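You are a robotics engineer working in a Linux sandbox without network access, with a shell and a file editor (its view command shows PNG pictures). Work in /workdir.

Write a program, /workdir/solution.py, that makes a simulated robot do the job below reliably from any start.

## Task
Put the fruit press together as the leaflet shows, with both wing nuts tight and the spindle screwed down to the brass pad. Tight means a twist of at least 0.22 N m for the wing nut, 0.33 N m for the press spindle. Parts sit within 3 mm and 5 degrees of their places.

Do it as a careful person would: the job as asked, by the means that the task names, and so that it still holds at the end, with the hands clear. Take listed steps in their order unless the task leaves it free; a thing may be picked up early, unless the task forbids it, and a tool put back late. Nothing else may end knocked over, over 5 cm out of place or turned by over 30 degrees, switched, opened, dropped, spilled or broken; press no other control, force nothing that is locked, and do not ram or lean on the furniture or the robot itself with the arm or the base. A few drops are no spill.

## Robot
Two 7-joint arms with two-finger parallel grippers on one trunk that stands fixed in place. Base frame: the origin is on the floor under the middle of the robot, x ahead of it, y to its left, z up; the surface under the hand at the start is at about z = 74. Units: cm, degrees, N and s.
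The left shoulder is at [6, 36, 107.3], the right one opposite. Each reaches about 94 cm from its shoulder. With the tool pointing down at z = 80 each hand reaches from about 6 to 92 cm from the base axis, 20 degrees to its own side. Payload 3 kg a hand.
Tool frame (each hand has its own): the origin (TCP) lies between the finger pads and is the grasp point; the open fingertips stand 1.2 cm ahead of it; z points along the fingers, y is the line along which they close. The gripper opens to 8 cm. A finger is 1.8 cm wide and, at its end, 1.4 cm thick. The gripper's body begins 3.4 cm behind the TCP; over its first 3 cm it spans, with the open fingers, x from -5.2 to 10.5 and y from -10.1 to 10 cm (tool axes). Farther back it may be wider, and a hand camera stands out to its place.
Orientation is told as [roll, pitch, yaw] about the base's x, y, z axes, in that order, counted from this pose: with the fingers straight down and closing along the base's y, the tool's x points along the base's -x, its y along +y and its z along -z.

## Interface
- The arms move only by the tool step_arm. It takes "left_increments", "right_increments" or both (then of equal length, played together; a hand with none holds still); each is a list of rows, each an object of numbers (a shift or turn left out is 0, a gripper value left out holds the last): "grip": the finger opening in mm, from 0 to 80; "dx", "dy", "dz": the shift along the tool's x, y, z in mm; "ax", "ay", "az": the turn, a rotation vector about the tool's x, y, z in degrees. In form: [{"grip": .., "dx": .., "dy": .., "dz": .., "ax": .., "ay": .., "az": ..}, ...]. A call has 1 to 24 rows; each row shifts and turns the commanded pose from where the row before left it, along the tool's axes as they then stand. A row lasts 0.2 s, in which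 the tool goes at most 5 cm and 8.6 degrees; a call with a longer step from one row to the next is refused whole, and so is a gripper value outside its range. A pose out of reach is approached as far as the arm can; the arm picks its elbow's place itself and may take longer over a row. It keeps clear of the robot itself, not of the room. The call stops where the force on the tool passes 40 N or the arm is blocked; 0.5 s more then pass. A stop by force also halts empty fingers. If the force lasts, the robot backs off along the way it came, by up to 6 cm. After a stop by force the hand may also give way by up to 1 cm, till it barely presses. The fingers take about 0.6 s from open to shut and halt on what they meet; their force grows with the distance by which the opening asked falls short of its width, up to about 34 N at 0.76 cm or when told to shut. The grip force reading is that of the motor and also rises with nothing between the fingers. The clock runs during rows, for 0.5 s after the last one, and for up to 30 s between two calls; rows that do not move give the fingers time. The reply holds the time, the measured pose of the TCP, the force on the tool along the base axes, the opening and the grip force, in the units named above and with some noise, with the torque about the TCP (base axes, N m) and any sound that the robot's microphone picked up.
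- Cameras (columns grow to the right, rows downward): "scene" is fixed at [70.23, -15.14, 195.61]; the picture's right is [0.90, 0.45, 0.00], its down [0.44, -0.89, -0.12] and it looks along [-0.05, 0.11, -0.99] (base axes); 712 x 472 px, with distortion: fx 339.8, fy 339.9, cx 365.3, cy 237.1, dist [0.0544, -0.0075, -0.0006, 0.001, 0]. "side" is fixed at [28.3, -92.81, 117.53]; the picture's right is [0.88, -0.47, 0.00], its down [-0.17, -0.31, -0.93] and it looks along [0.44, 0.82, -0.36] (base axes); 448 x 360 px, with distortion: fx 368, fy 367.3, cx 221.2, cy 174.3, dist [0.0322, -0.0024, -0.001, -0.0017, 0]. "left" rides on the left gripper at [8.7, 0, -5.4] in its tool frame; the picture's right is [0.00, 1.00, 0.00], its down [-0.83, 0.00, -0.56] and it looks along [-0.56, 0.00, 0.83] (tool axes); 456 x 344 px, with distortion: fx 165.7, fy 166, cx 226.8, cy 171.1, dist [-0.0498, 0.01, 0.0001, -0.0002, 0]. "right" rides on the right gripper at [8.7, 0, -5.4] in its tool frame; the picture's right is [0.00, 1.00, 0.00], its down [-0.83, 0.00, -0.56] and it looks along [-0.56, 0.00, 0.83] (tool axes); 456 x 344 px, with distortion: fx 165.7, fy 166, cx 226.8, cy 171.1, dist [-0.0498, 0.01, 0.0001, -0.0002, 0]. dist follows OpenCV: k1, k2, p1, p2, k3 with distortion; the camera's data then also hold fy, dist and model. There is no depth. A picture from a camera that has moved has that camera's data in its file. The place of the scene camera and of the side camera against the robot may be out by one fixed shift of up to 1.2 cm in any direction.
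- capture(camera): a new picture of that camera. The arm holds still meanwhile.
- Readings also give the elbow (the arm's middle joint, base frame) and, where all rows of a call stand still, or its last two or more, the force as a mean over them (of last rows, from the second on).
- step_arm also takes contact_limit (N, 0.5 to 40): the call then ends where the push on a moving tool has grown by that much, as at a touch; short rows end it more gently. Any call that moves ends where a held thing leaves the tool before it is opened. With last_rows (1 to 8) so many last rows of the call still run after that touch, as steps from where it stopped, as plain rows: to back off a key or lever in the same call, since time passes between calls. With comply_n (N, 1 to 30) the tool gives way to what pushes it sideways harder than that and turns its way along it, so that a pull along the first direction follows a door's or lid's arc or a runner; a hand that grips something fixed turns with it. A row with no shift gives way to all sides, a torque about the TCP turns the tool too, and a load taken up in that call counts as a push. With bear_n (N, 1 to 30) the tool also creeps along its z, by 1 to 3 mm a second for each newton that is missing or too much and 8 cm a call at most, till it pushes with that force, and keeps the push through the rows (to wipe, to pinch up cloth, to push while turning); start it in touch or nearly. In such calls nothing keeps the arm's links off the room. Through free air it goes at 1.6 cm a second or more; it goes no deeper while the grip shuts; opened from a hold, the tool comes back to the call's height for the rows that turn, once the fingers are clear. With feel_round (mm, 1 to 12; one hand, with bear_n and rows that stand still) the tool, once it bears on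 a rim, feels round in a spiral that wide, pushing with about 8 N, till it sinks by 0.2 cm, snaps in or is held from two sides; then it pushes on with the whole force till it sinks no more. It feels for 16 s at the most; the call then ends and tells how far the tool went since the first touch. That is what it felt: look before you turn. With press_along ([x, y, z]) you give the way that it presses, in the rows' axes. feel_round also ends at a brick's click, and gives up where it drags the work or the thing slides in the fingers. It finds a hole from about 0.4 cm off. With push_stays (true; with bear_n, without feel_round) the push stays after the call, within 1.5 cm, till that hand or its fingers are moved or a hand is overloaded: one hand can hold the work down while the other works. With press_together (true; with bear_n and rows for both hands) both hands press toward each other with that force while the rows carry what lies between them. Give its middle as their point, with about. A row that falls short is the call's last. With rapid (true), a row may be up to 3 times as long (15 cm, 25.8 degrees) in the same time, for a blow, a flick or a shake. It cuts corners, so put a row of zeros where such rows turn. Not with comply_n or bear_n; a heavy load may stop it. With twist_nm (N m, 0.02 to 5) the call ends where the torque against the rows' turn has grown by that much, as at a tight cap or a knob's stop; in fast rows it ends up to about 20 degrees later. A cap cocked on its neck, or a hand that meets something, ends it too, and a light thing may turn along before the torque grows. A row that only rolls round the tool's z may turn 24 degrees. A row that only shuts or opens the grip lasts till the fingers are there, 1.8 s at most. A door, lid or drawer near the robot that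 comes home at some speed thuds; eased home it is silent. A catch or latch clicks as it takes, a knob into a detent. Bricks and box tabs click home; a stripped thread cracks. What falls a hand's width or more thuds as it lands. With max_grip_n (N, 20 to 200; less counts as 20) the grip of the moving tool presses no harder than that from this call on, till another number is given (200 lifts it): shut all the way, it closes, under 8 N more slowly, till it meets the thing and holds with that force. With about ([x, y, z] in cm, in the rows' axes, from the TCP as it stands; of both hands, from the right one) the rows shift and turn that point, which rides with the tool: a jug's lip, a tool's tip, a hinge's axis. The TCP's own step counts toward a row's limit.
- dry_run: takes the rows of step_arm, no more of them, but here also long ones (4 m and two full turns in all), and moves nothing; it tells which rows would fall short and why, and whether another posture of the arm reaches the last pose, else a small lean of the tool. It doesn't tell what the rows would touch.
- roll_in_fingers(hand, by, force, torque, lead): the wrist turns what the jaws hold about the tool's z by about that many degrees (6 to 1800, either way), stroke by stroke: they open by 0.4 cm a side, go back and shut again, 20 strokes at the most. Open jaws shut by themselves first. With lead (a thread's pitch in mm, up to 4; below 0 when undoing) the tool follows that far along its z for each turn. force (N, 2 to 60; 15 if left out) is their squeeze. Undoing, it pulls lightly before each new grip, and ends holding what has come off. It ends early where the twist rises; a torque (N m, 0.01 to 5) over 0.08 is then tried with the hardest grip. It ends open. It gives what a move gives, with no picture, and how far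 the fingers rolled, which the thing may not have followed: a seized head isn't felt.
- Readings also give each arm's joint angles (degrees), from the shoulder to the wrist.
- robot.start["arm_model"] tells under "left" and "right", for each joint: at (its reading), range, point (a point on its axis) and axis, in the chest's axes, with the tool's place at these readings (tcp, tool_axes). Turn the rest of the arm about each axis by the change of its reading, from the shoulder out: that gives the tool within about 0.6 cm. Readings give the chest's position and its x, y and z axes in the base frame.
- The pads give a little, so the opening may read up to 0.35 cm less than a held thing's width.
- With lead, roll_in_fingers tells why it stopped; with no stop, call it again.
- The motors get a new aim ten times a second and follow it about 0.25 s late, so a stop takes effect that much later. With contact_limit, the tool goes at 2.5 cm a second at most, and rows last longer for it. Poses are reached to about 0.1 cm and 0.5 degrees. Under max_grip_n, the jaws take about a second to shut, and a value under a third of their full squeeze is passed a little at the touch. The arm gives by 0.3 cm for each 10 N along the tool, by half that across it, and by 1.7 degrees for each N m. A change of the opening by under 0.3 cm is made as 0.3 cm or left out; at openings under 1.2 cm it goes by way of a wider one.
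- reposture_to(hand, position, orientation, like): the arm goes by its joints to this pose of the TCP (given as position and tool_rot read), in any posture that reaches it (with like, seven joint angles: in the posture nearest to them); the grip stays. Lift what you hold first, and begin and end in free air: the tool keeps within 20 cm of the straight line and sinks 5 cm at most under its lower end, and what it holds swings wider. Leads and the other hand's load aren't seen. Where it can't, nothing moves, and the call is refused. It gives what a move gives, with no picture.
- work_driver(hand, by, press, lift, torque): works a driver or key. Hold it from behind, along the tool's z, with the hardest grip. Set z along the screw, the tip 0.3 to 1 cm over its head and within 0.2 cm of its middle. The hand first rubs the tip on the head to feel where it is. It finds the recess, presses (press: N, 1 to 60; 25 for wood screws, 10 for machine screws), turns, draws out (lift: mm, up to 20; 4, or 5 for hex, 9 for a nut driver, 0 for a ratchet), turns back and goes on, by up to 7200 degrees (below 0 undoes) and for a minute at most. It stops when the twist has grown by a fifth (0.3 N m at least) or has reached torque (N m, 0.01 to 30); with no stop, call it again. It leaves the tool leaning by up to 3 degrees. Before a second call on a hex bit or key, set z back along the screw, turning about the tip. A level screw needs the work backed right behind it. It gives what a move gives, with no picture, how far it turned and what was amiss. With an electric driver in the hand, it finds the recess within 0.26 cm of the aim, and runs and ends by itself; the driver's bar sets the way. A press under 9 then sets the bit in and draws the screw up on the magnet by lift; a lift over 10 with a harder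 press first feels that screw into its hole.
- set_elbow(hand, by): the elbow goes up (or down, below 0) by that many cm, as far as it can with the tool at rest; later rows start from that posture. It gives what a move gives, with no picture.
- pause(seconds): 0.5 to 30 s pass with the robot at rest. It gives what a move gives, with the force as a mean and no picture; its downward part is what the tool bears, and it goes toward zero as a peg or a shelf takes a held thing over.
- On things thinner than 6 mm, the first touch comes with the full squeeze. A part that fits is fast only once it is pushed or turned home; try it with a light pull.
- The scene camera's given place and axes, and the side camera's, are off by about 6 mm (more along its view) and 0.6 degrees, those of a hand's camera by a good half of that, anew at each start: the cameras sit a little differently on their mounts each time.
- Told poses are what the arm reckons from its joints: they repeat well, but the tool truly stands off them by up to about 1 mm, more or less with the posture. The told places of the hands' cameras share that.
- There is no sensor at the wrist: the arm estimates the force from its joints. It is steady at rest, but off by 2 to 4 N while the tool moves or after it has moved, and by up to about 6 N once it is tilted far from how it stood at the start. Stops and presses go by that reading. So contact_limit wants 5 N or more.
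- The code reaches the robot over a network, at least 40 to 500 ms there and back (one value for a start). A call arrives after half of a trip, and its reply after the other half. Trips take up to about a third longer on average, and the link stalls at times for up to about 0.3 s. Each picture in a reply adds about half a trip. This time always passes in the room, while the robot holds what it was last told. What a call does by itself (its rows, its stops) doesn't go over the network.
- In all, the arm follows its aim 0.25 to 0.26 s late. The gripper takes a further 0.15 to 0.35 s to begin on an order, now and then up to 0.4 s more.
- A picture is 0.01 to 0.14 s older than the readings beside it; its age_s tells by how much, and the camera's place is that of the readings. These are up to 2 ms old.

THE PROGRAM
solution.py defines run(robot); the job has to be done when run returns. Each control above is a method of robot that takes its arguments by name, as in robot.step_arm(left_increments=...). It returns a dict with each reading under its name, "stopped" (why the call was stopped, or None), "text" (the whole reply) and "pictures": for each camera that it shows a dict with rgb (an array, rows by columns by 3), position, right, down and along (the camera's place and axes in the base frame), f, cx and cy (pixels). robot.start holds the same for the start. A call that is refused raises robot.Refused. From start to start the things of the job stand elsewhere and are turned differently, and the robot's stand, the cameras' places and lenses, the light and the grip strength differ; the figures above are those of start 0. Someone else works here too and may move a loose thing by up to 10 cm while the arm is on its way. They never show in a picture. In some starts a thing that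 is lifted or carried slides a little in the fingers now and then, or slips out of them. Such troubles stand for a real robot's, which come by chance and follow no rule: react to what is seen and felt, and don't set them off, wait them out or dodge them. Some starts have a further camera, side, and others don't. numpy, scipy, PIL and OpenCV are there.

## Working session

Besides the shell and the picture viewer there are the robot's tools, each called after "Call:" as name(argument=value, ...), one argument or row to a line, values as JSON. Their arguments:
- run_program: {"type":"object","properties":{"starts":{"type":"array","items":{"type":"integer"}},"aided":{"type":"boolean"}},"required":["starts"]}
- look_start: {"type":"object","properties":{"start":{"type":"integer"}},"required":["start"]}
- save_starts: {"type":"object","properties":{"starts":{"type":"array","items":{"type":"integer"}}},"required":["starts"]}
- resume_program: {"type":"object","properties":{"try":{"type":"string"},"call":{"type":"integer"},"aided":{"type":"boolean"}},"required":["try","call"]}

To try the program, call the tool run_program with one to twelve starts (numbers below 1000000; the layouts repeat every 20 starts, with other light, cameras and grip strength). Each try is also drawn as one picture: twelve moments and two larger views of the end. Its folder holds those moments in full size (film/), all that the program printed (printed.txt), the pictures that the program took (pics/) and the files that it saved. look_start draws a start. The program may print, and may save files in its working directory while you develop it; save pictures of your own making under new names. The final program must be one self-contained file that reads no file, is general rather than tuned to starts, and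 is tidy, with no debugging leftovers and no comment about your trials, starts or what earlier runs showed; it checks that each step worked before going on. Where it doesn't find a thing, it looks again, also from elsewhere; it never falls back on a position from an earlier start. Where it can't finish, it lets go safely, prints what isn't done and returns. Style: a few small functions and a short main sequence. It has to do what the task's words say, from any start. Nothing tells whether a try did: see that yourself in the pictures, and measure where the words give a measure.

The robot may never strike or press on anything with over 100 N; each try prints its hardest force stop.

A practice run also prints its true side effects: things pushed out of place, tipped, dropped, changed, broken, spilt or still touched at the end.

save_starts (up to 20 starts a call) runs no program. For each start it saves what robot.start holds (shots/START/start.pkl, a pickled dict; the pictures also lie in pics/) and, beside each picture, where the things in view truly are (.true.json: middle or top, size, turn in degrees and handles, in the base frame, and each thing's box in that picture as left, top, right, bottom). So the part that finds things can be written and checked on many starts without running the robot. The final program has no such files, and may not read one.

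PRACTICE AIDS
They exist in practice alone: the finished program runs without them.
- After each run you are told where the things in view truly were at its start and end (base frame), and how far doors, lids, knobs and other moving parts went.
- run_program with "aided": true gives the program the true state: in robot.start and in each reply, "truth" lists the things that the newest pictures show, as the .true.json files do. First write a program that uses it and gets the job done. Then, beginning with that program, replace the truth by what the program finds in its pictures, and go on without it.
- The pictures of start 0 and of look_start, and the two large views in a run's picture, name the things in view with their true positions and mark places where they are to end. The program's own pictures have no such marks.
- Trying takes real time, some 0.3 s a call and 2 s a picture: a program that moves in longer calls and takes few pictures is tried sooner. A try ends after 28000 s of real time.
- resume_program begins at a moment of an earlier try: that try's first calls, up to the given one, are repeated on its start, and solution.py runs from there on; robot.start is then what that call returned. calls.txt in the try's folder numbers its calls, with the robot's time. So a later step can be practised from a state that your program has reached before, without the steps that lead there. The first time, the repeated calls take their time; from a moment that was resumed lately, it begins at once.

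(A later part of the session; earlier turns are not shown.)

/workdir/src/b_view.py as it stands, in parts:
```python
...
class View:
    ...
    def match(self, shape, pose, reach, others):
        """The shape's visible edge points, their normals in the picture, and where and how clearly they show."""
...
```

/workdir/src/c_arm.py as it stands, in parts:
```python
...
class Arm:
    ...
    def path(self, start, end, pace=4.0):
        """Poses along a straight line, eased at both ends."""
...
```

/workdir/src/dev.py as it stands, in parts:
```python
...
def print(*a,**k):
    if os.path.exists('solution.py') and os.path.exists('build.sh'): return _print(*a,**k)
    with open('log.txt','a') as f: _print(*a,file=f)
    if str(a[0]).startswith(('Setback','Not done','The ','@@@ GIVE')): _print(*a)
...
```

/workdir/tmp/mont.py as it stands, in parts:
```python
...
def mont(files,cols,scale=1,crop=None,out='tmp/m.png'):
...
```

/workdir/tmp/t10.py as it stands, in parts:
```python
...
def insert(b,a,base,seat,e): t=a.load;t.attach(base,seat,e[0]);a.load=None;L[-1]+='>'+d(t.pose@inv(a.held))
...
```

```bash
cd /workdir; cat > tmp/lg.sh <<'E'
#!/bin/bash
# lg.sh run from to
sed -n "$2,$3p" runs/$1/log.txt | grep -v "cand\|^=== \|^left_\|^right_\|^clock\|elbow" | sed 's/  */ /g; s/\[ /[/g; s/ \]/]/g' | tr '\n' '~' | sed 's/~ \[s\([0-9]*\)\]/ #\1/g' | tr '~' '\n' | cut -c1-${4:-170}
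E
chmod +x tmp/lg.sh; tmp/lg.sh 031_start40 394 420; echo ...; tmp/lg.sh 031_start40 453 665; cat tmp/mont.py
```

```text
##### seat_pad
spot pad [58.67 -14.33 74. 0. 0. 0.] 1.0
 sight pad [0.17 0.09 0. 0. 0. 0.] 0.88
choose pad 0.68 [58.83 -14.24 76.2 0. 0. 60.] [73.97 1.42 89.2 0. 0. 72.12]
 sight pad [-0.13 -0.14 -0. 0. 0. 0.] 1.0
 sight pad [-0.03 0. -0.02 0. 0. 0.] 0.88
 shut t=910.0 [58.65 -14.37 76.1 0.1 0. 60.1] F [-0.4 -1.1 0.] T [0.21 0.2 0.08] open 2.26 37.2 
 held [0.03 0. 0.01 -0. 0.01 -0.] 0.72 [0.16 0. 0.02 -0.01 -3.49 -0.] 0.78
 sight ram [0.01 -0. 0.07 0. 0. 0.] 0.83 #066
 held [-0.08 0. -0. -0. -0. 0.] 0.56 [0.96 -0. -0.43 -0.01 -4.82 -0.] 0.81
 sight ram [0. -0.05 -0.01 0. 0. 0.] 0.8 #067
 miss [-0.36 -0.58 0.42 4.4 -2.41 -0.13]
 held [-0.05 -0. -0.01 0. -0. -0.] 0.43 [0.98 0. -0.63 -0.01 -2.87 -0.] 0.62
 sight ram [0.05 0.08 0. 0. 0. 0.] 0.76 #068
 miss [-0.47 -0.74 0.8 2.68 -1.74 0.19]
...
##### retrieve
 search 0 1.19 [74.37 2.89 88.5 175.79 -0.09 -156.84] #070
 search 1 1.25 [74.37 2.89 88.51 1.79 0.27 40.21] #071
 lies pad [74.37 2.89 88.51 1.79 0.27 40.21]
choose pad 1.46 [74.39 2.87 89.42 -1.46 1.08 -94.81] [78. 34. 75.7 -0. 0. -45.]
 in the way 0
 sight pad [0.04 -0.02 -0. 0. 0. 0.] 0.85
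 sight pad [-0.06 0. -0. 0. 0. 0.] 0.91
 shut t=983.3 [74.4 2.88 89.4 -1.5 0.9 -94.5] F [0.1 0.2 0.7] T [-0.12 -0.02 -0.03] open 2.29 37.0 
 held [-0.06 0.02 -0.01 -0.01 -0. -0.] 1.0 [-0.05 0.02 -0.04 -0.03 1.46 0.] 1.0
 set down, -0.05 left t=994.9 [77.89 34.12 75.63 -0.1 -0.1 -44.4] F [-2.5 -0.5 2.9] T [-0.09 -0.01 0.02] open 2.29 36.8 
##### seat_pad
spot pan [74. 0.98 74. 0. 0. 0.] 0.57
 sight pan [0.14 0.27 -0.2 0. 0. -4.29] 0.65
spot pad [77.67 34. 74. 0. 0. 0.] 1.0
 sight pad [0.14 -0.21 0. 0. 0. 0.] 0.88
choose pad 0.62 [77.88 34.14 75.4 -0. 0. -45.] [60. -12. 75.4 0. 0. -105.]
 sight pad [0.03 -0.03 -0. 0. 0. 0.] 0.91
 sight pad [0. 0. -0. 0. 0. 0.] 0.0 #072
Setback with the pad: the pad is not where it was. #073
##### seat_pad
spot pan [73.65 1.69 74. 0. 0. 0.] 0.61
 sight pan [-0.01 0.02 -0.25 0. 0. -0.11] 0.66
spot pad [74.91 42.16 74. 0. 0. 0.] 1.0
spot pad [74.91 42.16 74. 0. 0. 0.] 1.0
 sight pad [0.1 -0.27 0. 0. 0. 0.] 0.94
choose pad 0.62 [75.17 42.27 75.4 -0. 0. -45.] [60. -12. 75.4 0. 0. -105.]
 sight pad [0.06 0.01 -0. 0. 0. 0.] 0.91
 sight pad [0.02 -0.03 -0.01 0. 0. 0.] 0.91
 shut t=1065.0 [75.2 42.37 75.38 -0.1 0.1 -44.9] F [-1.8 1.5 -1.4] T [-0.22 -0.22 -0.03] open 2.33 37.0 
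 held [0.01 0.02 0.02 -0. 0.02 -0.] 0.81 [-0.13 0.05 0.14 -0.03 0.12 -0.] 1.0
 set down, -0.15 left t=1079.0 [60.06 -11.83 75.38 0.1 0. -104.9] F [-0.5 0.7 1.4] T [-0.02 -0.07 -0.05] open 2.33 37.6 
spot pad [60. -12. 74. 0. 0. 0.] 1.0
 sight pad [0.2 0.1 0. 0. 0. 0.] 1.0
choose pad 0.7 [60.12 -11.82 76.2 0. 0. 75.] [74.04 1.5 89.21 0. 0. 71.71]
 sight pad [-0.13 -0.09 0. 0. 0. -0.] 1.0
 sight pad [-0.02 -0.01 -0.01 0. 0. -0.] 1.0
 shut t=1106.1 [60.11 -11.93 76.24 -0. -0.1 75.3] F [-0.8 -2. 0.2] T [0.37 -0.12 -0.01] open 2.23 36.7 
 held [0.05 -0.01 0.02 0. 0.02 -0.] 0.39 [-0.28 0.03 0.24 -0.02 1.85 0.] 0.83
 sight ram [-0.07 -0.07 0.05 0. 0. 0.] 0.72 #074
 held [-0. -0.02 0. 0.01 0.01 0.] 0.94 [1.07 0. -0.53 0.01 -4.35 -0.] 0.8
 sight ram [-0.01 -0.03 0.01 0. 0. 0.] 0.73 #075
 miss [0.05 0. 0.03 0.19 -0.3 -0.02]
 lowered, -0.21 left t=1117.9 [73.94 1.13 89.33 -0.1 -2.3 72.] F [-1.5 -0.6 3.1] T [0.15 0.06 -0.13] open 2.23 37.2 
 stands [-0.05 -0.15 -0.16 0.22 0.33 -0.] 0.88 #076
##### seat_bar
spot bar [69.79 -26.47 74. 0. 0. 90.] 0.94
 sight bar [0.02 0.34 -0.12 0. 0. 0.19] 1.0
 rods [0.02 -0.04 0.21 0. 0. 0.88] 0.8 #077 #078
choose bar 0.23 [69.46 -26.45 75.38 0. 0. 90.19] [74.05 1.36 90.67 0. 0. 86.8]
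 sight bar [-0.02 0.01 -0.01 0. 0. -0.06] 0.99
 sight bar [-0.04 0.02 -0.01 0. 0. -0.01] 0.87
 shut t=1153.0 [69.42 -26.53 75.31 0.1 0.1 90.] F [-1.1 -2.2 -1.2] T [0.3 -0.2 -0.09] open 3.19 36.6 
 held [0. 0.01 -0.01 -0.01 -0.22 0.02] 0.76 [0.01 0. -0.05 0.02 -0.64 0.08] 0.8
 sight pan [0.14 -0.08 -0.01 0. 0. 1.76] 0.44 #079
 held [-0.01 -0.01 -0.05 -0.01 -0.02 -0.01] 0.75 [0. -0.02 -0.07 0. -0.26 0.01] 0.82
 sight pan [-0.01 0.01 -0.02 0. 0. 0.73] 0.45 #080
 miss [0.01 -0.08 -0.02 0.22 -0.24 -0.09]
 held [-0.01 0.03 0.02 -0.02 -0.1 -0.11] 0.75 [-0.01 0.04 0.02 -0.11 -0.18 -0.14] 0.77
 STOP t=1168.8 [74.1 1.32 90.57 0.1 0.5 86.7] F [-1.5 -0.5 -1.3] T [0.15 -0.21 -0.1] open 3.19 36.8 stopped in row 7 (right hand): the force on the tool changed 
 lowered, -0.02 left t=1168.8 [74.1 1.32 90.57 0.1 0.5 86.7] F [-1.5 -0.5 -1.3] T [0.15 -0.21 -0.1] open 3.19 36.8 stopped in row 7 (right hand): the force on the tool ch
 stands [0.04 -0.05 -0.08 0.12 0.02 0.04] 0.99 #081
##### fasten_nut
spot nut [65.67 -20.33 74. 0. 0. 100.] 1.04
 sight nut [0.17 0.1 -0. 0. 0. 0.] 1.0
choose nut 0.48 [65.54 -20.18 75.5 0. 0. 100.] [73.53 -7.83 93.27 0. 0. 86.8]
 sight nut [-0.1 -0.03 0. 0. 0. -0.] 1.0
 sight nut [-0.08 0.02 -0. 0. 0. -0.] 1.0
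 shut t=1191.2 [65.52 -20.31 75.47 0.2 -0.1 100.] F [-0.7 -1.3 1.5] T [0.36 -0.1 0.05] open 1.67 36.8 
 held [0.18 -0.04 0.04 0. 0.01 -0.] 0.88 [0.31 -0.04 -0.04 0.01 -0.68 -0.] 0.88
 sight bar [0.09 -0.03 -0.02 0. 0. 0.26] 0.76 #082
 miss [-0.07 0.04 -0.05 0.1 -0.19 -0.51]
 STOP t=1202.4 [73.44 -7.92 93.14 0.3 -0.3 -152.1] F [-0.3 -2.2 0.1] T [0.31 -0.09 0.06] open 1.61 36.8 stopped in row 7 (right hand): the force on the tool changed 
 touch at -0.12116029059441757
 turned in t=1207.3 [73.55 -7.97 93.04 0.1 -0.3 -62.] F [-9.3 -4.4 6.4] T [0.25 -0.17 -0.1] open 1.61 37.2 
 pulled t=1208.1 [73.55 -7.97 93.04 0.1 -0.3 -62.] F [1.1 0.2 -8.] T [0.3 -0.25 -0.11] open 1.61 36.5 
 stroke [73.61 -7.74] 0.38 t=1214.8 [73.7 -7.97 92.91 0.1 -0.3 -17.7] F [2.1 -5.1 -0.3] T [0.1 -0.1 -0.08] open 1.61 37.3 
 stroke [73.6 -7.84] 0.88 t=1221.7 [73.5 -7.91 92.82 0. -0.1 -17.5] F [-3. -5.2 -0.3] T [0.33 0.01 0.22] open 1.61 36.8 
 stroke [73.56 -7.9] 1.38 t=1229.2 [73.52 -7.92 92.79 0.3 0.1 -17.7] F [-0.3 -3.3 0.8] T [0.33 -0.08 -0.09] open 1.61 37.3 
 stroke [73.54 -7.91] 1.88 t=1235.6 [73.53 -7.93 92.71 0.3 0. -17.7] F [1.9 -2.7 -0.2] T [0.21 0.06 -0.11] open 1.61 36.9 
 stroke [73.54 -7.92] 2.38 t=1243.0 [73.59 -7.94 92.66 0.1 -0.2 -17.8] F [-0.8 -3. -0.6] T [0.02 -0.17 0.01] open 1.61 37.1 
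 stroke [73.54 -7.91] 2.88 t=1249.8 [73.57 -7.93 92.55 0.2 0. -17.8] F [1.5 -1.6 -0.8] T [0.03 -0.03 -0.02] open 1.61 37.8 
 stroke [73.55 -7.91] 3.38 t=1256.2 [73.53 -7.94 92.48 0.2 -0.1 -17.8] F [0.2 -2.1 0.4] T [0.21 0.08 -0.06] open 1.61 37.0 
 stroke [73.54 -7.92] 3.88 t=1265.1 [73.56 -7.94 92.39 0.2 -0.3 -17.2] F [-0.6 -1.3 0.3] T [0.2 -0.06 -0.1] open 1.61 36.6 
 stroke [73.54 -7.93] 4.38 t=1274.2 [73.55 -7.94 92.46 0.2 -0.1 -17.6] F [-0.5 -1.6 0.7] T [0.18 0.06 0.1] open 1.61 37.3 
 stroke [73.55 -7.93] 4.88 t=1283.4 [73.52 -7.94 92.39 0.2 -0.1 -17.6] F [-3.7 -2.3 -0.6] T [0.2 -0.15 0.07] open 1.61 36.7 
 stroke [73.55 -7.93] 5.38 t=1293.5 [73.59 -7.96 92.46 0.2 0. -17.5] F [-0.1 -3.1 -0.6] T [0.06 -0.08 0.18] open 1.71 36.9 
 STOP t=1300.0 [73.55 -7.95 92.55 0. -0.2 123.8] F [-1.3 -2. -0.5] T [0.25 -0.1 0.12] open 1.67 37.5 stopped in row 5 (right hand): the torque grew by the amount 
 stroke [73.57 -7.94] 5.49 t=1300.0 [73.55 -7.95 92.55 0. -0.2 123.8] F [-1.3 -2. -0.5] T [0.25 -0.1 0.12] open 1.67 37.5 stopped in row 5 (right hand): the torque grew b
 twists [0.47 0.63 0.62 0.69] #083
##### fasten_nut
spot nut [60.33 -19.33 74. 0. 0. 125.] 1.03
 sight nut [-0.03 -0.12 0. 0. 0. -0.] 1.0
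choose nut 0.27 [60.22 -19.38 75.5 0. 0. -55.] [74.56 10.63 93.25 0. 0. -47.94]
 sight nut [0.01 0.05 0. 0. 0. -0.] 1.0
 sight nut [0.01 -0.02 0. 0. 0. -0.] 1.0
 shut t=1332.4 [60.24 -19.38 75.46 0.3 -0.1 -55.1] F [0.6 -0.3 -1.4] T [-0.09 0.06 -0.07] open 1.61 36.9 
 held [-0.01 -0.02 -0.01 0.01 -0.01 0.] 0.82 [0.22 -0.03 -0.13 0.03 -2.69 0.] 0.94
 sight bar [-0.2 -0.02 0.04 0. 0. -0.41] 0.8 #084
 miss [0.01 0.12 0.09 -0.22 -2.99 0.39]
 held [0.02 -0.02 0.01 0. 0. -0.] 0.88 [0.06 -0.03 -0.02 0.02 0.06 -0.] 0.88
 sight bar [0.01 -0.04 0.01 0. 0. -0.] 0.83 #085
 miss [0.01 0.01 0.02 -0.13 -0.19 -0.2]
 STOP t=1346.2 [74.67 10.64 93.22 0.2 2.3 74.1] F [0. 0.2 0.6] T [-0.18 0.03 0.02] open 1.61 36.4 stopped in row 8 (left hand): the force on the tool changed 
 touch at 0.10088347975039369
 turned in t=1351.2 [74.48 10.53 92.94 0.4 2. 164.] F [-4.1 2.1 1.9] T [-0.09 -0.03 -0.06] open 1.61 37.4 
 pulled t=1352.0 [74.48 10.53 92.95 0.5 1.8 164.1] F [-1.1 -1.9 -10.2] T [-0.12 -0.01 -0.1] open 1.61 37.6 
 stroke [74.67 10.43] 0.37 t=1359.6 [74.49 10.43 92.81 -0.1 -0.6 -150.3] F [-8.5 2.2 0.5] T [-0.23 0.12 -0.05] open 1.61 37.4 
 stroke [74.63 10.44] 0.88 t=1366.5 [74.57 10.48 92.74 -0.1 -0.5 -150.6] F [-2.9 0. -0.5] T [-0.2 0.05 -0.05] open 1.61 37.2 
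 stroke [74.61 10.48] 1.38 t=1373.8 [74.55 10.47 92.68 0. -0.3 -150.3] F [-3.6 -1.4 0.3] T [0.09 -0.02 -0.04] open 1.61 37.6 
 stroke [74.6 10.5] 1.88 t=1381.2 [74.58 10.49 92.57 -0.1 -0.4 -150.6] F [-4.2 0.5 1.] T [-0.13 0.07 -0.14] open 1.61 37.2 
 stroke [74.6 10.5] 2.38 t=1388.6 [74.51 10.46 92.45 -0.1 -0.4 -150.5] F [-5.7 -2.9 0.] T [-0.05 0.09 -0.05] open 1.61 37.2 
 stroke [74.6 10.5] 2.88 t=1395.9 [74.52 10.46 92.42 -0.2 -0.4 -150.4] F [-6.8 -1.4 -0.6] T [0.04 -0.04 -0.13] open 1.61 36.7 
 stroke [74.6 10.51] 3.38 t=1402.5 [74.55 10.47 92.31 -0.1 -0.4 -150.6] F [-4.8 0.5 0.2] T [-0.19 0.03 -0.04] open 1.61 36.3 
 stroke [74.59 10.5] 3.88 t=1410.9 [74.55 10.49 92.22 0. -0.2 -150.5] F [-5. -0.7 -0.7] T [-0.18 -0.13 -0.07] open 1.61 37.4 
 stroke [74.59 10.51] 4.38 t=1419.2 [74.5 10.46 92.24 -0.1 -0.5 -150.6] F [-5.7 -1.8 -0.1] T [-0.06 -0.03 0.02] open 1.61 36.8 
 stroke [74.59 10.51] 4.88 t=1428.3 [74.53 10.49 92.27 0. -0.5 -150.6] F [-4. -0.8 -0.8] T [-0.15 -0.23 -0.15] open 1.61 37.1 
 STOP t=1437.1 [74.64 10.56 92.27 0.1 -0.2 -138.4] F [1.4 1.8 -1.1] T [-0.21 0.09 0.02] open 1.67 37.1 stopped in row 17 (left hand): the torque grew by the amount 
 stroke [74.58 10.52] 5.35 t=1437.1 [74.64 10.56 92.27 0.1 -0.2 -138.4] F [1.4 1.8 -1.1] T [-0.21 0.09 0.02] open 1.67 37.1 stopped in row 17 (left hand): the torque grew
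 twists [0.19 0.51 0.41 0.57 0.37 0.66 0.64 0.59] #086
##### stand_spindle
spot block [60.67 -40.33 74. 0. 0. 0.] 0.89
 sight block [-0.21 -0.1 -0.06 0. 0. -0.11] 0.98
spot spindle [58. -46.33 74. 0. 0. 120.] 0.95
 sight spindle [-0.02 1.18 0.11 3.25 -0. 0.3] 0.76
choose spindle 0.9 [55.37 -48.07 75.86 -5.2 0. 33.26] [63.57 -21.68 75.87 -5.2 0. 60.]
 sight spindle [0.01 0.11 -0.01 0.22 0. 0.02] 0.65
 sight spindle [-0.03 -0.05 -0.04 0.04 -0. 0.] 0.68
 shut t=1476.0 [55.39 -48.07 75.83 -5.3 -0.1 33.6] F [-0.2 -2.4 0.1] T [0.22 -0.06 -0.02] open 1.43 37.3 
 held [-0.07 0.05 0.03 0.11 0.11 -0.03] 0.76 [-0.11 0.06 0.07 -0.11 0.65 -0.14] 0.72
 set down, -0.05 left t=1486.1 [63.56 -21.73 75.8 -5. -0.5 60.2] F [-3.5 -2.9 4.] T [0.33 -0.24 0.05] open 1.43 37.8 
spot spindle [65.15 -19.29 74. 0. 0. 150.] 0.96
 sight spindle [0.01 0.46 -0.13 -0.3 0. -0.03] 0.72
choose spindle 1.22 [62.45 -18.3 75.6 0. -20. 149.69] [60.85 -40.03 79.43 -0. 64.8 44.89]
 sight spindle [-0.01 0.67 0.12 4.66 -0. 0.42] 0.6
 sight spindle [-0.01 0.5 0.18 4.37 0. 0.4] 0.36 #087
Setback with the spindle: the spindle is not where it was. #088
##### stand_spindle
spot block [60.45 -40.44 74. 0. 0. 0.] 0.95
 sight block [-0. -0.01 -0.07 0. 0. 0.12] 0.99
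spot spindle [65.17 -19.08 74. 0. 0. 150.] 0.93
 sight spindle [0. 0.84 -0.08 0.23 0. 0.02] 0.74
choose spindle 1.08 [62.35 -18.4 75.6 0. -20. 150.23] [60.85 -40.04 79.42 0. 64.8 45.12]
 sight spindle [-0. 0.52 0.15 4.21 -0. 0.38] 0.65
 sight spindle [0. 0.41 0.18 3.88 -0. 0.35] 0.37 #089
Setback with the spindle: the spindle is not where it was. #090
##### stand_spindle
spot block [60.45 -40.44 74. 0. 0. 0.] 0.95
 sight block [-0. -0.02 -0.07 0. 0. 0.04] 1.0
spot spindle [64.82 -19.11 74. 0. 0. 150.] 0.95
 sight spindle [-0.02 0.57 0.21 -0.08 0. -0.01] 0.75
choose spindle 1.13 [62.38 -18.35 75.6 0. -20. 149.92] [60.84 -40.06 79.42 0. 64.8 45.04]
 sight spindle [-0.01 0.63 0.16 4.8 0. 0.44] 0.65
 sight spindle [0. 0.43 0.17 3.73 -0. 0.34] 0.38 #091
Setback with the spindle: the spindle is not where it was. #092
import cv2,sys,numpy as np
def mont(files,cols,scale=1,crop=None,out='tmp/m.png'):
    ims=[]
    for f in files:
        im=cv2.imread(f) if isinstance(f,str) else f
        if crop: im=im[crop[1]:crop[3],crop[0]:crop[2]]
        if scale!=1: im=cv2.resize(im,None,fx=scale,fy=scale,interpolation=cv2.INTER_CUBIC if scale>1 else cv2.INTER_AREA)
        ims.append(im)
    h=max(i.shape[0] for i in ims); w=max(i.shape[1] for i in ims)
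    rows=(len(ims)+cols-1)//cols
    M=np.zeros((rows*h,cols*w,3),np.uint8)
    for k,im in enumerate(ims):
        M[k//cols*h:k//cols*h+im.shape[0],k%cols*w:k%cols*w+im.shape[1]]=im
    cv2.imwrite(out,M)
```

```bash
cd /workdir; cat > tmp/sh.py <<'E'
import sys,glob;sys.path.insert(0,'tmp')
from mont import *
a=sys.argv[1:];cols=int(a[0]);scale=float(a[1]);crop=eval(a[2]);fs=[]
for x in a[3:]:
    if '_' in x: run=x
    else: fs+=glob.glob(f'runs/{run}/s{int(x):03d}_*.jpg')
mont(fs,cols,scale,crop,'tmp/a.png')
E
python3 tmp/sh.py 3 1 "(260,300,660,640)" 031_start40 66 67 68 74 75 87
```

```text
(no output)
```

View /workdir/tmp/a.png

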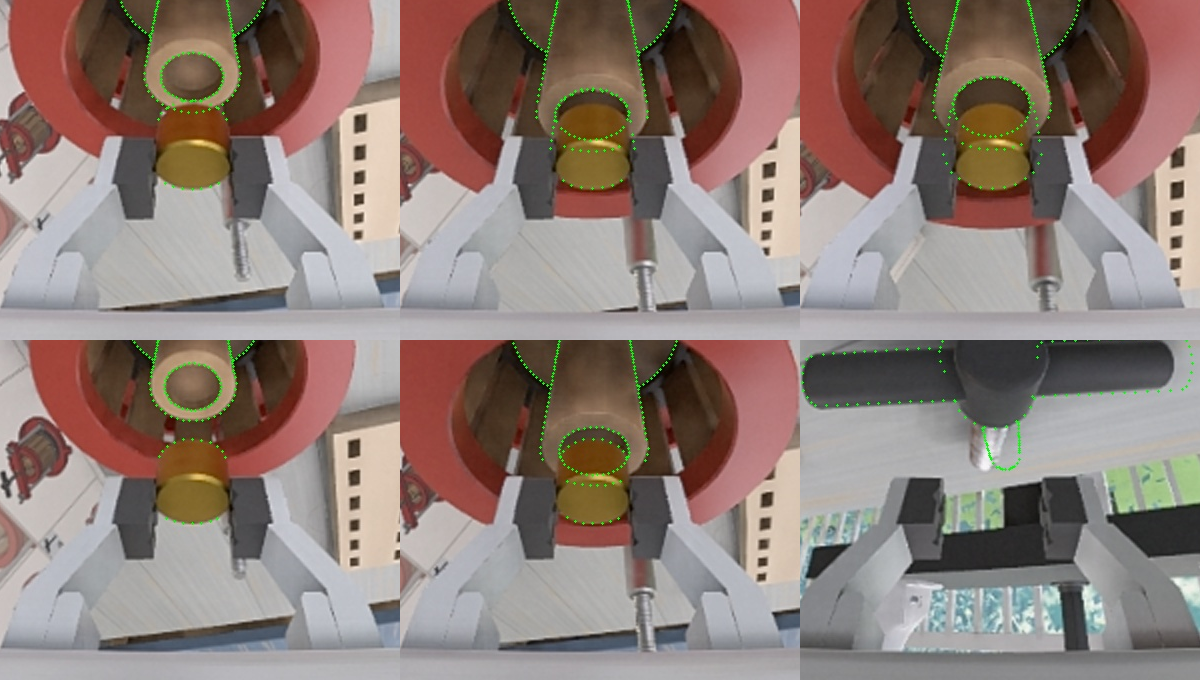

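```bash
cd /workdir; grep -n "Setback with the spindle" runs/031_start49/log.txt | head -2; tmp/lg.sh 031_start49 $(grep -n "##### stand_spindle" runs/031_start49/log.txt | head -1 | cut -d: -f1) 9999 | head -32; ls runs/031_start49/*lost* | head -3
```

```text
676:Setback with the spindle: the spindle is not where it was.
689:Setback with the spindle: the spindle is not where it was.
##### stand_spindle
spot block [50.33 -51. 74. 0. 0. 5.] 0.88
 sight block [-0.14 0.3 -0.06 0. 0. -0.98] 1.0
spot spindle [45.67 -45.67 74. 0. 0. 0.] 0.84
 sight spindle [0.02 -0.77 -0.3 -0.48 -0. -0.04] 0.8
choose spindle 0.95 [46.05 -43.98 75.86 5.2 0. 89.52] [52.43 -24.32 75.87 5.2 0. 60.]
 sight spindle [-0.01 -0.03 0. -0.03 -0. -0.] 0.81
 sight spindle [-0.01 0.06 0.03 0.13 -0. 0.01] 0.79
 shut t=1398.3 [46.03 -43.93 75.81 5.2 -0.1 89.5] F [0.5 -0.3 -0.4] T [0.01 0.17 0.01] open 1.43 26.1 {'stops so far': '2, the hardest at 40 N'}
 held [0.02 -0.02 -0.03 0.11 0.16 -0.23] 0.69 [0.01 -0.05 0.01 0.3 1.44 0.1] 0.66
 STOP t=1408.1 [52.39 -24.18 75.82 5.3 -0.2 59.5] F [-1. 1.2 -0.5] T [-0.19 -0.08 -0.02] open 1.43 25.7 stopped in row 6 (right hand): the force on the tool changed {'sto
 set down, 0.01 left t=1408.1 [52.39 -24.18 75.82 5.3 -0.2 59.5] F [-1. 1.2 -0.5] T [-0.19 -0.08 -0.02] open 1.43 25.7 stopped in row 6 (right hand): the force on the too
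spot spindle [51.52 -25.71 74. 0. 0. -30.] 0.91
 sight spindle [0.01 -0.54 -0.02 -0.05 0. -0.] 0.75
choose spindle 0.73 [53.61 -27.54 75.6 0. -20. -30.05] [50.64 -50.4 79.43 0. 64.8 34.02]
 sight spindle [-0.02 0.24 0.04 2.98 -0. 0.27] 0.53
 sight spindle [-0.03 0.27 -0.05 4.37 -0. 0.4] 0.39 #111
Setback with the spindle: the spindle is not where it was. #112
##### stand_spindle
spot block [50.17 -50.38 74. 0. 0. 0.] 0.95
 sight block [-0.01 -0.33 -0.05 0. 0. 4.01] 1.0
spot spindle [51.5 -25.64 74. 0. 0. -25.] 0.92
 sight spindle [0.01 -1.24 -0. -5.03 0. -0.46] 0.67
choose spindle 0.73 [53.62 -27.53 75.61 0. -20. -30.05] [50.63 -50.4 79.44 -0. 64.8 34.01]
 sight spindle [-0.03 0.14 0.06 2.62 -0. 0.24] 0.48 #113
Setback with the spindle: the spindle is not where it was. #114
##### stand_spindle
spot block [50.49 -50.72 74. 0. 0. 0.] 0.94
 sight block [-0.31 -0.02 -0.06 0. 0. 3.94] 0.99
spot spindle [51.28 -25.51 74. 0. 0. -30.] 0.93
 sight spindle [0.04 -0.59 -0.34 -0.04 -0. -0.] 0.75
choose spindle 0.73 [53.62 -27.53 75.61 -0. -20. -30.04] [50.65 -50.41 79.43 -0. 64.8 33.94]
runs/031_start49/s111_lost.jpg
runs/031_start49/s113_lost.jpg
runs/031_start49/s115_lost.jpg
```

```bash
cd /workdir; python3 tmp/sh.py 2 0.8 "(150,0,760,520)" 031_start40 87 031_start49 $(ls runs/031_start49/*lost* | head -1 | sed 's/.*\/s\([0-9]*\)_.*/\1/')
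```

```text
(no output)
```

View /workdir/tmp/a.png

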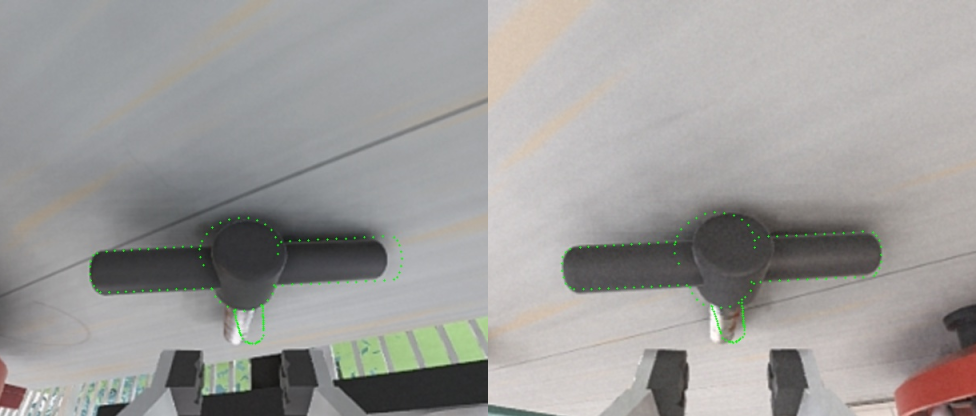

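```bash
cd /workdir; cat > tmp/held.py <<'E'
import re,sys,glob,numpy as np
for f in [g for a in sys.argv[1:] for g in sorted(glob.glob(a))]:
    step='';n=0
    for i,l in enumerate(open(f)):
        if l.startswith('#####'): step=l.split()[1]
        if 'shut t=' in l: n+=1;k=0
        m=re.match(r'  held \[(.*?)\] ([\d.]+) \[(.*?)\] ([\d.]+)',l)
        if m:
            k+=1;a,b=float(m[2]),float(m[4])
            if b>a+.08 or a<.6: print(f.split('/')[1],i+1,step,'carry',n,'look',k,a,b,' '.join(m[3].split()))
E
python3 tmp/held.py 'runs/031*/log.txt'
```

```text
031_start40 258 seat_stave carry 14 look 2 0.82 0.9 -0.23 -0.03 0.18 0.03 0.6 -0.02
031_start40 271 seat_stave carry 15 look 1 0.82 0.94 -0.21 -0.05 0.1 0.44 -0.27 -0.09
031_start40 290 seat_stave carry 16 look 2 0.71 0.95 0.02 -0.01 0.21 0.05 0.86 -0.01
031_start40 405 seat_pad carry 21 look 2 0.56 0.81 0.96 -0. -0.43 -0.01 -4.82 -0.
031_start40 409 seat_pad carry 21 look 3 0.43 0.62 0.98 0. -0.63 -0.01 -2.87 -0.
031_start40 508 seat_pad carry 23 look 1 0.81 1.0 -0.13 0.05 0.14 -0.03 0.12 -0.
031_start40 516 seat_pad carry 24 look 1 0.39 0.83 -0.28 0.03 0.24 -0.02 1.85 0.
031_start40 590 fasten_nut carry 27 look 1 0.82 0.94 0.22 -0.03 -0.13 0.03 -2.69 0.
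031_start47 149 seat_stave carry 6 look 2 0.59 0.59 0.04 0.04 0.3 0.3 -4.16 0.04
031_start47 295 seat_stave carry 13 look 4 0.63 0.89 -0.2 0.01 0.15 -0.23 -2.61 0.
031_start47 345 seat_stave carry 13 look 13 0.68 1.0 0.19 0.05 -0.21 0.98 2.79 0.05
031_start47 403 seat_stave carry 14 look 2 0.73 0.81 -0.23 -0.01 0.21 -0.19 -3.81 -0.01
031_start47 493 seat_bar carry 18 look 1 0.74 0.83 0.05 -0.01 -0.03 -0.05 -0.67 -0.04
031_start49 127 seat_stave carry 5 look 1 0.85 0.97 -0.27 -0.04 0.1 -0.46 1.34 -0.03
031_start49 130 seat_stave carry 5 look 2 0.0 1.0 -0.03 -0.01 0.18 0.04 -7.46 -0.
031_start49 134 seat_stave carry 5 look 3 0.55 0.94 0.1 -0. -0.31 0.43 8.1 0.01
031_start49 156 seat_stave carry 5 look 7 0.0 0.83 -0.26 0.01 0.03 -0.19 3.67 0.02
031_start49 160 seat_stave carry 5 look 8 0.0 0.88 0.06 -0.01 0.46 0. -18.66 -0.01
031_start49 164 seat_stave carry 5 look 9 0.76 1.0 0.03 -0.04 -0.3 0.49 5.2 0.07
031_start49 231 seat_stave carry 9 look 1 0.83 1.0 -0.47 0.07 -0.04 -0.46 0.9 -0.22
031_start49 299 seat_stave carry 13 look 2 0.85 0.95 -0.35 -0.02 0.16 -0.09 1.64 -0.02
031_start49 353 seat_stave carry 16 look 2 0.85 1.0 0. 0.04 -0.1 -0.01 -0.34 0.03
031_start49 359 seat_stave carry 16 look 3 0.74 0.98 -0.09 -0.01 -0.08 -0.35 6.96 0.05
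031_start49 439 seat_pad carry 19 look 2 0.63 1.0 0.91 -0.09 -0.41 0.11 -4.38 0.
031_start49 443 seat_pad carry 19 look 3 0.55 0.92 -0.07 0.04 0.11 -0.03 -17.42 0.02
031_start49 447 seat_pad carry 19 look 4 0.61 0.8 0.39 0.01 -0.35 0.01 3.2 0.01
031_start49 457 seat_pad carry 19 look 6 0.53 0.65 -0.23 0.02 0.17 -0.02 1.86 0.01
031_start49 461 seat_pad carry 19 look 7 0.58 0.84 -0.34 -0.01 0.15 0.02 1.06 -0.
031_start49 465 seat_pad carry 19 look 8 0.63 0.96 0.32 -0.02 -0.17 0.05 4.11 0.
031_start49 469 seat_pad carry 19 look 9 0.48 0.75 -0.25 0.05 0.16 -0.04 -0.61 0.03
031_start49 475 seat_pad carry 19 look 10 0.89 1.0 -0.02 -0.03 -0.03 0.03 3.16 -0.01
031_start49 513 seat_pad carry 19 look 17 0.89 1.0 0.16 -0.04 -0.1 0.04 1.35 -0.01
031_start49 525 seat_pad carry 19 look 19 0.58 1.0 -0.67 0.04 0.32 -0.04 -2.23 0.01
031_start49 538 seat_pad carry 20 look 1 0.56 0.95 -0.17 -0.04 0.16 0.07 0.06 -0.
031_start51 103 seat_stave carry 4 look 1 0.66 0.76 -0.08 -0.01 -0.07 -0.45 -0.21 -0.23
031_start51 206 seat_stave carry 10 look 2 0.85 0.93 -0.42 -0.02 0.01 0.02 2.22 -0.01
031_start51 243 seat_stave carry 12 look 1 0.78 0.93 -0.04 0.04 0.01 0.49 -3.5 0.04
031_start51 300 seat_stave carry 12 look 11 0.89 1.0 -0.12 0.02 -0.07 -0.1 7.16 0.02
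031_start51 389 seat_stave carry 14 look 3 0.72 0.86 0.39 0.03 -0.18 -0.04 -0.22 0.03
031_start51 393 seat_stave carry 14 look 4 0.7 0.85 0.08 -0.01 -0.05 0.01 -1.21 0.01
031_start51 493 seat_bar carry 18 look 1 0.7 0.84 0.05 0.01 -0.04 -0.08 -0.83 0.04
031_start51 544 fasten_nut carry 20 look 1 0.0 0.42 -0.14 0.03 0.74 -0.03 20.6 0.
031_start51 548 fasten_nut carry 20 look 2 0.19 0.35 0.16 -0.03 0.64 0.02 -18.2 -0.
```

```bash
cd /workdir; for r in 47 49 51; do grep -n "Setback" runs/031_start$r/log.txt | head -5; done; tmp/lg.sh 031_start47 15 34;  tmp/lg.sh 031_start49 15 34
```

```text
33:Setback with the check of the left camera: the views of the ring do not agree.
343:Setback with the staves: the stave does not go in.
514:Setback with the wing nuts: the nut has slipped out of the fingers.
608:Setback with the wing nuts: the pan is not to be seen in its place.
644:Setback with the wing nuts: the pan is not to be seen in its place.
31:Setback with the check of the left camera: the views of the ring do not agree.
523:Setback with the pad: the pad does not go in.
676:Setback with the spindle: the spindle is not where it was.
689:Setback with the spindle: the spindle is not where it was.
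702:Setback with the spindle: the spindle is not where it was.
298:Setback with the staves: the stave does not go in.
413:Setback with the hoop: the hoop is not where it was.
546:Setback with the wing nuts: the nut does not lie in the fingers as it did.
571:Setback with picking up the nut: no way to pick up the fallen nut.
593:Setback with picking up the nut: no way to pick up the fallen nut.
spot nut [62.33 -29.33 74. 0. 0. 135.] 0.84
##### calibrate
spot bar [50.67 -20.67 74. 0. 0. 90.] 0.92
 sight bar [0.06 0.02 -0.13 0. 0. 2.35] 0.87
calibrate [51.13 -20.2 73.96 0. 0. 92.37] 0.9395833333333333 [0.17 0.56 -0.23 -0.19 0.15 -0.06]
##### calibrate
spot ring [61. 36.67 74. 0. 0. 30.] 0.97
 sight ring [-0.18 -0.08 0.1 0. 0. 1.59] 0.95
calibrate [60.7 36.24 74.12 0. 0. 31.53] 0.27755102040816326 [-0.15 -0.21 -0.03 -0.08 -0.25 0.07] #000 #001 #002 #003
Setback with the check of the left camera: the views of the ring do not agree. #004
##### calibrate
spot bar [58.67 -51. 74. 0. 0. 95.] 0.93
 sight bar [-0.42 0.15 0.09 0. 0. -0.2] 0.93
calibrate [58.95 -51.33 73.94 0. 0. 94.99] 0.9817987152034261 [0.04 0.33 0.33 -0.05 0.48 -0.1]
##### calibrate
spot ring [75.67 23. 74. 0. 0. 105.] 0.97
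 sight ring [-0.11 -0.2 0.02 0. 0. -1.34] 0.96
calibrate [75.6 22.85 74.03 0. 0. 103.63] 0.5113728675873274 [-0.3 -0.16 -0.13 0.29 0.42 0.08] #000 #001 #002 #003
Setback with the check of the left camera: the views of the ring do not agree. #004
##### calibrate
```

```bash
cd /workdir; python3 tmp/sh.py 4 0.33 None 031_start47 0 1 2 3 031_start49 0 1 2 3;  tmp/lg.sh 031_start47 34 46;  tmp/lg.sh 031_start49 34 44
```

```text
 [s004]
##### calibrate
spot ring [65.88 42.84 74. 0. 0. 30.] 0.75
spot ring [65.55 43.18 74. 0. 0. 30.] 0.98
 sight ring [0.02 0.01 0.11 0. 0. 1.76] 0.95
calibrate [65.6 43.09 74.12 0. 0. 31.93] 0.9405052974735126 [-0.11 -0.02 0.02 -0.12 0.01 -0.19]
##### seat_ring
spot ring [76.55 15.27 74. 0. 0. 105.] 0.85
spot ring [76.22 15.27 74. 0. 0. 105.] 0.96
 sight ring [-0.23 -0.08 0.06 0. 0. -0.32] 0.97
calibrate [76.06 15.02 74.11 0. 0. 104.85] 0.943227899432279 [-0.31 -0.13 -0.17 0.24 0.5 -0.07]
##### seat_ring
spot pan [69.33 -9.94 74. 0. 0. 0.] 0.89
```

View /workdir/tmp/a.png

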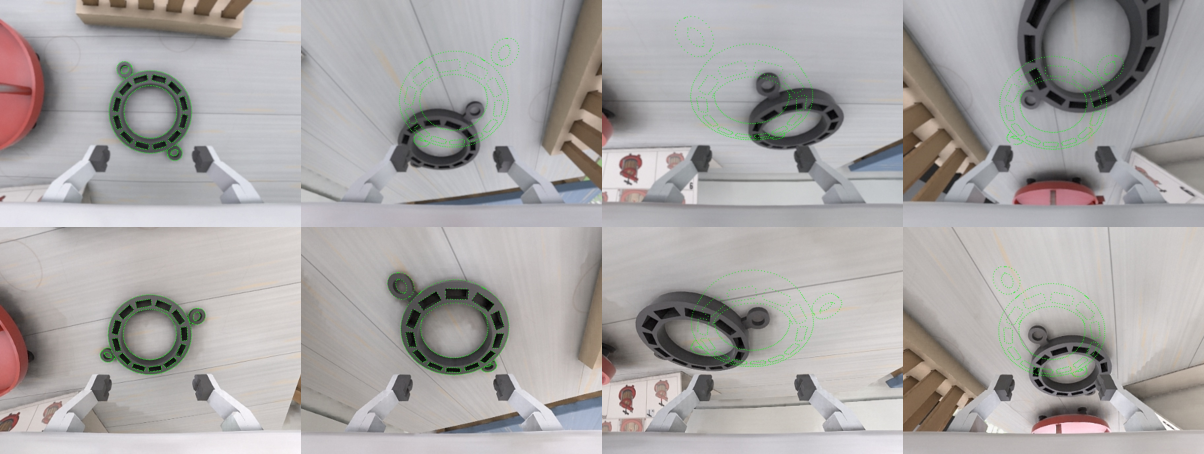

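```bash
cd /workdir; tmp/lg.sh 031_start47 277 350 150 | sed 's/stopped in.*//; s/T \[.*open/open/'; echo; tmp/lg.sh 031_start49 120 172 150 | sed 's/stopped in.*//; s/T \[.*open/open/'
```

```text
 sight rack [-0.66 -0.02 0.02 0. 0. 0.13] 0.83
 sight stave [0.26 0.06 -0.01 0.28 2.44 -0.2] 0.79
 shut t=716.5 [38.23 49.57 84.13 -0.4 -2.5 -94.3] F [-1.5 1.5 -0.1] open 0.93 36.1 
 held [0.02 0.04 0.01 0.07 -0.01 0.03] 0.89 [-0.12 0.05 0.06 0.3 2.8 0.04] 0.91
 sight ring [0.04 -0.03 0.01 0. 0. 0.39] 0.62 #046
 held [0.01 0. 0.01 0.01 0. 0.] 0.95 [-0.1 0. 0.06 0.06 0.42 0.] 0.93
 sight ring [0.01 0.02 0.03 0. 0. -0.2] 0.59 #047
 miss [0.02 -0.02 -0.09 -0.04 -0.05 0.07]
 STOP t=732.8 [50.83 8.44 88.42 0. 0. -110.7] F [-0.2 1.8 -0.8] open 0.93 36.3 
 lowered, 1.44 left t=732.8 [50.83 8.44 88.42 0. 0. -110.7] F [-0.2 1.8 -0.8] open 0.93 36.3 
 held [-0.04 0.02 -0.01 0.01 -0.01 0.01] 0.95 [0.01 0.02 -0.04 -0. 0.18 0.01] 0.89
 sight ring [0.03 0.01 -0.01 0. 0. -0.03] 0.58 #048
 miss [0.1 -0.02 0.01 -0.04 -0.05 0.08]
 STOP t=738.6 [50.81 8.36 88.44 0. 0. -110.7] F [-1.2 1.7 -0.5] open 0.93 36.1 
 lowered, 1.48 left t=738.6 [50.81 8.36 88.44 0. 0. -110.7] F [-1.2 1.7 -0.5] open 0.93 36.1 
 held [-0.01 0. 0.01 -0.04 -0. 0.] 0.63 [-0.2 0.01 0.15 -0.23 -2.61 0.] 0.89
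 sight ring [-0.03 -0.02 0.02 0. 0. 0.04] 0.58 #049
 miss [-0.52 0. -0.18 -0.27 2.57 0.05]
 held [-0.02 -0.02 -0. -0.03 -0.01 -0.01] 0.62 [-0.02 -0.03 -0.09 -0.11 -2.59 -0.02] 0.66
 sight ring [0. 0.12 -0.02 0. 0. -0.73] 0.56 #050
 miss [-0.22 0.17 0.05 0.2 0.67 0.51]
 held [0. -0. 0. -0.03 -0. -0.] 0.97 [0.07 -0.01 0.01 -0.1 -1.69 -0.01] 0.97
 sight ring [0.02 0.02 -0.01 0. 0. 0.12] 0.55 #051
 miss [-0.14 0.13 0.03 0.57 0.18 -0.09]
 held [-0.01 -0.01 -0. -0.02 -0.01 -0.01] 0.91 [0.12 -0.02 -0.22 -0.04 -1.89 -0.01] 0.89
 sight ring [0. 0.02 -0.01 0. 0. -0.3] 0.52 #052
 miss [-0.12 0.14 0.08 0.45 0.18 0.21]
 STOP t=754.5 [51.14 8.87 88.44 -0.7 2.4 -112.] F [-3.2 0.9 1.3] open 0.93 36.1 
 lowered, 1.35 left t=754.5 [51.14 8.87 88.44 -0.7 2.4 -112.] F [-3.2 0.9 1.3] open 0.93 36.1 
 held [-0.02 -0.01 -0.01 0.01 -0. -0.01] 0.95 [-0.04 -0.02 -0.31 0.03 -0.48 -0.01] 0.9
 sight ring [-0. -0. 0.01 0. 0. 0.02] 0.55 #053
 miss [0.1 -0.06 -0.03 -0.44 -0.32 0.15]
 STOP t=761.5 [51.17 8.6 88.4 -0.4 2.8 -111.5] F [-2.2 0.5 -0.3] open 0.93 35.6 
 lowered, 1.30 left t=761.5 [51.17 8.6 88.4 -0.4 2.8 -111.5] F [-2.2 0.5 -0.3] open 0.93 35.6 
 held [-0.04 -0.02 -0.01 -0. -0.01 -0.01] 0.94 [0.09 -0.03 -0.05 -0.06 -1.32 -0.02] 0.91
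 sight ring [-0.04 -0.09 0.03 0. 0. 0.46] 0.59 #054
 miss [0.03 0.04 0. -0.14 -0.2 -0.59]
 STOP t=768.8 [50.95 8.87 88.42 -0.1 2.3 -111.3] F [-1.6 2.3 -1.2] open 0.93 36.0 
 lowered, 1.31 left t=768.8 [50.95 8.87 88.42 -0.1 2.3 -111.3] F [-1.6 2.3 -1.2] open 0.93 36.0 
 held [-0.01 0. -0. -0.04 -0.01 -0.] 0.94 [0.08 -0. -0.26 -0.1 -1.62 -0.01] 0.94
 sight ring [-0.01 0.03 0. 0. 0. -0.01] 0.61 #055
 miss [-0. 0.09 -0.05 -0.18 -0.2 -0.07]
 STOP t=776.0 [51.18 8.75 88.41 -0.7 2.5 -111.3] F [-1.2 0.4 -0.7] open 0.93 36.0 
 lowered, 1.30 left t=776.0 [51.18 8.75 88.41 -0.7 2.5 -111.3] F [-1.2 0.4 -0.7] open 0.93 36.0 
 held [-0.02 -0. -0.01 -0.03 -0.01 -0.01] 0.84 [0.01 -0.01 -0.47 0.49 5.85 -0.01] 0.67
 sight ring [0.02 0.01 0.01 0. 0. -0.01] 0.58 #056
 miss [0.09 0.03 -0.04 -0.01 -0.39 -0.05]
 STOP t=783.2 [51.14 8.67 88.39 -0.6 2.9 -110.5] F [-0.5 0.9 -0.5] open 0.93 36.1 
 lowered, 1.27 left t=783.2 [51.14 8.67 88.39 -0.6 2.9 -110.5] F [-0.5 0.9 -0.5] open 0.93 36.1 
 held [0. -0.01 -0. -0.01 -0. -0.] 0.9 [0.03 -0.01 -0.14 -0.03 -0.83 -0.01] 0.94
 sight ring [0.01 -0. -0.03 0. 0. 0.01] 0.58 #057
 miss [0.01 0.08 0.01 -0.22 0.41 -0.07]
 STOP t=790.5 [51.03 8.8 88.37 -0.4 2.6 -111.8] F [-0.8 0.3 -1.4] open 0.93 36.0 
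 lowered, 1.28 left t=790.5 [51.03 8.8 88.37 -0.4 2.6 -111.8] F [-0.8 0.3 -1.4] open 0.93 36.0 
Setback with the staves: the stave does not go in. #058
 held [-0.02 -0.01 -0.02 0.14 0. 0.01] 0.68 [0.19 0.05 -0.21 0.98 2.79 0.05] 1.0
 STOP t=805.0 [38.02 4.21 83.43 0.5 -0.3 -90.] F [-0.2 1.6 -0.3] open 0.93 35.6 
 set down, -0.10 left t=805.0 [38.02 4.21 83.43 0.5 -0.3 -90.] F [-0.2 1.6 -0.3] open 0.93 35.6 
##### retrieve

 stands [-0.03 -0.05 -0.25 -0.05 -0.48 -0.01] 1.0 #019
choose stave 0.56 [63.4 -12.14 87.11 0. 0. 108.94] [74.97 -11.34 87.11 0. 0. 78.94]
 sight ring [0.06 -0.06 -0.17 0. 0. 0.17] 0.93
 sight stave [0.2 -0.07 -0.01 -0.08 -1.01 -0.88] 0.97
 shut t=327.1 [63.55 -12.04 86.95 -0.1 -1.1 108.] F [-0.3 0.5 -0.9] open 0.94 25.7 
 held [-0.01 -0.02 -0. -0.16 0.01 -0.01] 0.85 [-0.27 -0.04 0.1 -0.46 1.34 -0.03] 0.97
 sight ring [-0.05 -0. 0.04 0. 0. 0.06] 0.94 #020
 held [-0. 0. 0. -0. -0. 0.] 0.0 [-0.03 -0.01 0.18 0.04 -7.46 -0.] 1.0
 sight ring [0.05 0.03 -0.02 0. 0. 0.01] 0.85 #021
 miss [1.16 -0.09 -0.02 -0.3 -7.43 -0.06]
 held [-0.01 -0.06 -0.01 0.16 0.02 0.01] 0.55 [0.1 -0. -0.31 0.43 8.1 0.01] 0.94
 sight ring [-0.13 -0. 0.02 0. 0. -0.09] 0.85 #022
 miss [-1.27 -0.07 0.41 -0.54 7.87 -0.01]
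 held [0.03 -0.03 0. 0.09 0.02 -0.03] 0.9 [0. 0. 0. 0. -0. -0.] 0.0
 sight ring [0. -0.03 -0.02 0. 0. 0.06] 0.87 #023
 miss [-0.1 -0.03 0.08 -0.07 -0.02 -0.06]
 STOP t=342.8 [74.97 -11.6 88.45 0. -2.1 78.8] F [-1.6 1.4 1.] open 0.94 26.3 
 lowered, 1.49 left t=342.8 [74.97 -11.6 88.45 0. -2.1 78.8] F [-1.6 1.4 1.] open 0.94 26.3 
 held [-0.01 0.02 -0. -0.01 -0. 0.01] 0.93 [-0. -0. 0. -0. -0. -0.] 0.0
 sight ring [0. -0.01 0.01 0. 0. 0.05] 0.89 #024
 miss [0.01 0.07 -0.02 -0.06 -0.02 -0.12]
 STOP t=348.3 [75.06 -11.51 88.43 0.1 -2. 78.9] F [0.1 0.4 0.1] open 0.95 26.1 
 lowered, 1.46 left t=348.3 [75.06 -11.51 88.43 0.1 -2. 78.9] F [0.1 0.4 0.1] open 0.95 26.1 
 held [-0.02 0.02 -0.01 -0.01 -0.01 0.01] 1.0 [0. 0. 0. 0. 0. -0.] 0.0
 sight ring [-0.02 0.02 -0.01 0. 0. -0.01] 0.89 #025
 miss [0.02 0.14 -0.01 -0.05 -0.02 -0.12]
 STOP t=352.7 [74.92 -11.4 88.44 0.1 -2.1 78.8] F [0. 0.5 -1.1] open 0.94 26.2 
 lowered, 1.49 left t=352.7 [74.92 -11.4 88.44 0.1 -2.1 78.8] F [0. 0.5 -1.1] open 0.94 26.2 
 held [0. 0. 0. 0. 0. 0.] 0.0 [-0.26 0.01 0.03 -0.19 3.67 0.02] 0.83
 sight ring [0.01 0. 0. 0. 0. -0.02] 0.85 #026
 miss [-0.32 0.07 -0.05 0.24 3.65 0.39]
 held [0. 0. 0. 0. -0. 0.] 0.0 [0.06 -0.01 0.46 0. -18.66 -0.01] 0.88
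 sight ring [0.02 0. -0.03 0. 0. -0.08] 0.81 #027
 miss [2.99 0.05 0.25 0.36 -18.51 0.07]
 held [0.05 -0.07 0. 0.19 0.04 0.06] 0.76 [0.03 -0.04 -0.3 0.49 5.2 0.07] 1.0
 sight ring [0. -0. 0.04 0. 0. 0.02] 0.82 #028
 miss [-0.81 -0.22 0.37 -0.63 5.19 0.04]
 held [-0.01 -0. -0.01 0.07 0.01 0.02] 1.0 [0.08 0.02 -0.1 0.07 2.25 0.02] 0.9
 sight ring [0. 0. 0. 0. 0. 0.03] 0.85 #029
 miss [-0.08 -0.05 -0.01 -0.03 0.19 0.07]
 lowered, -0.21 left t=365.1 [74.9 -11.82 86.89 0.3 7.7 79.] F [-1.2 1.6 5.6] open 0.94 25.7 
```

```bash
cd /workdir; python3 tmp/sh.py 4 1 "(306,230,606,560)" 031_start47 46 47 49 53 031_start49 20 21 23 27
```

```text
(no output)
```

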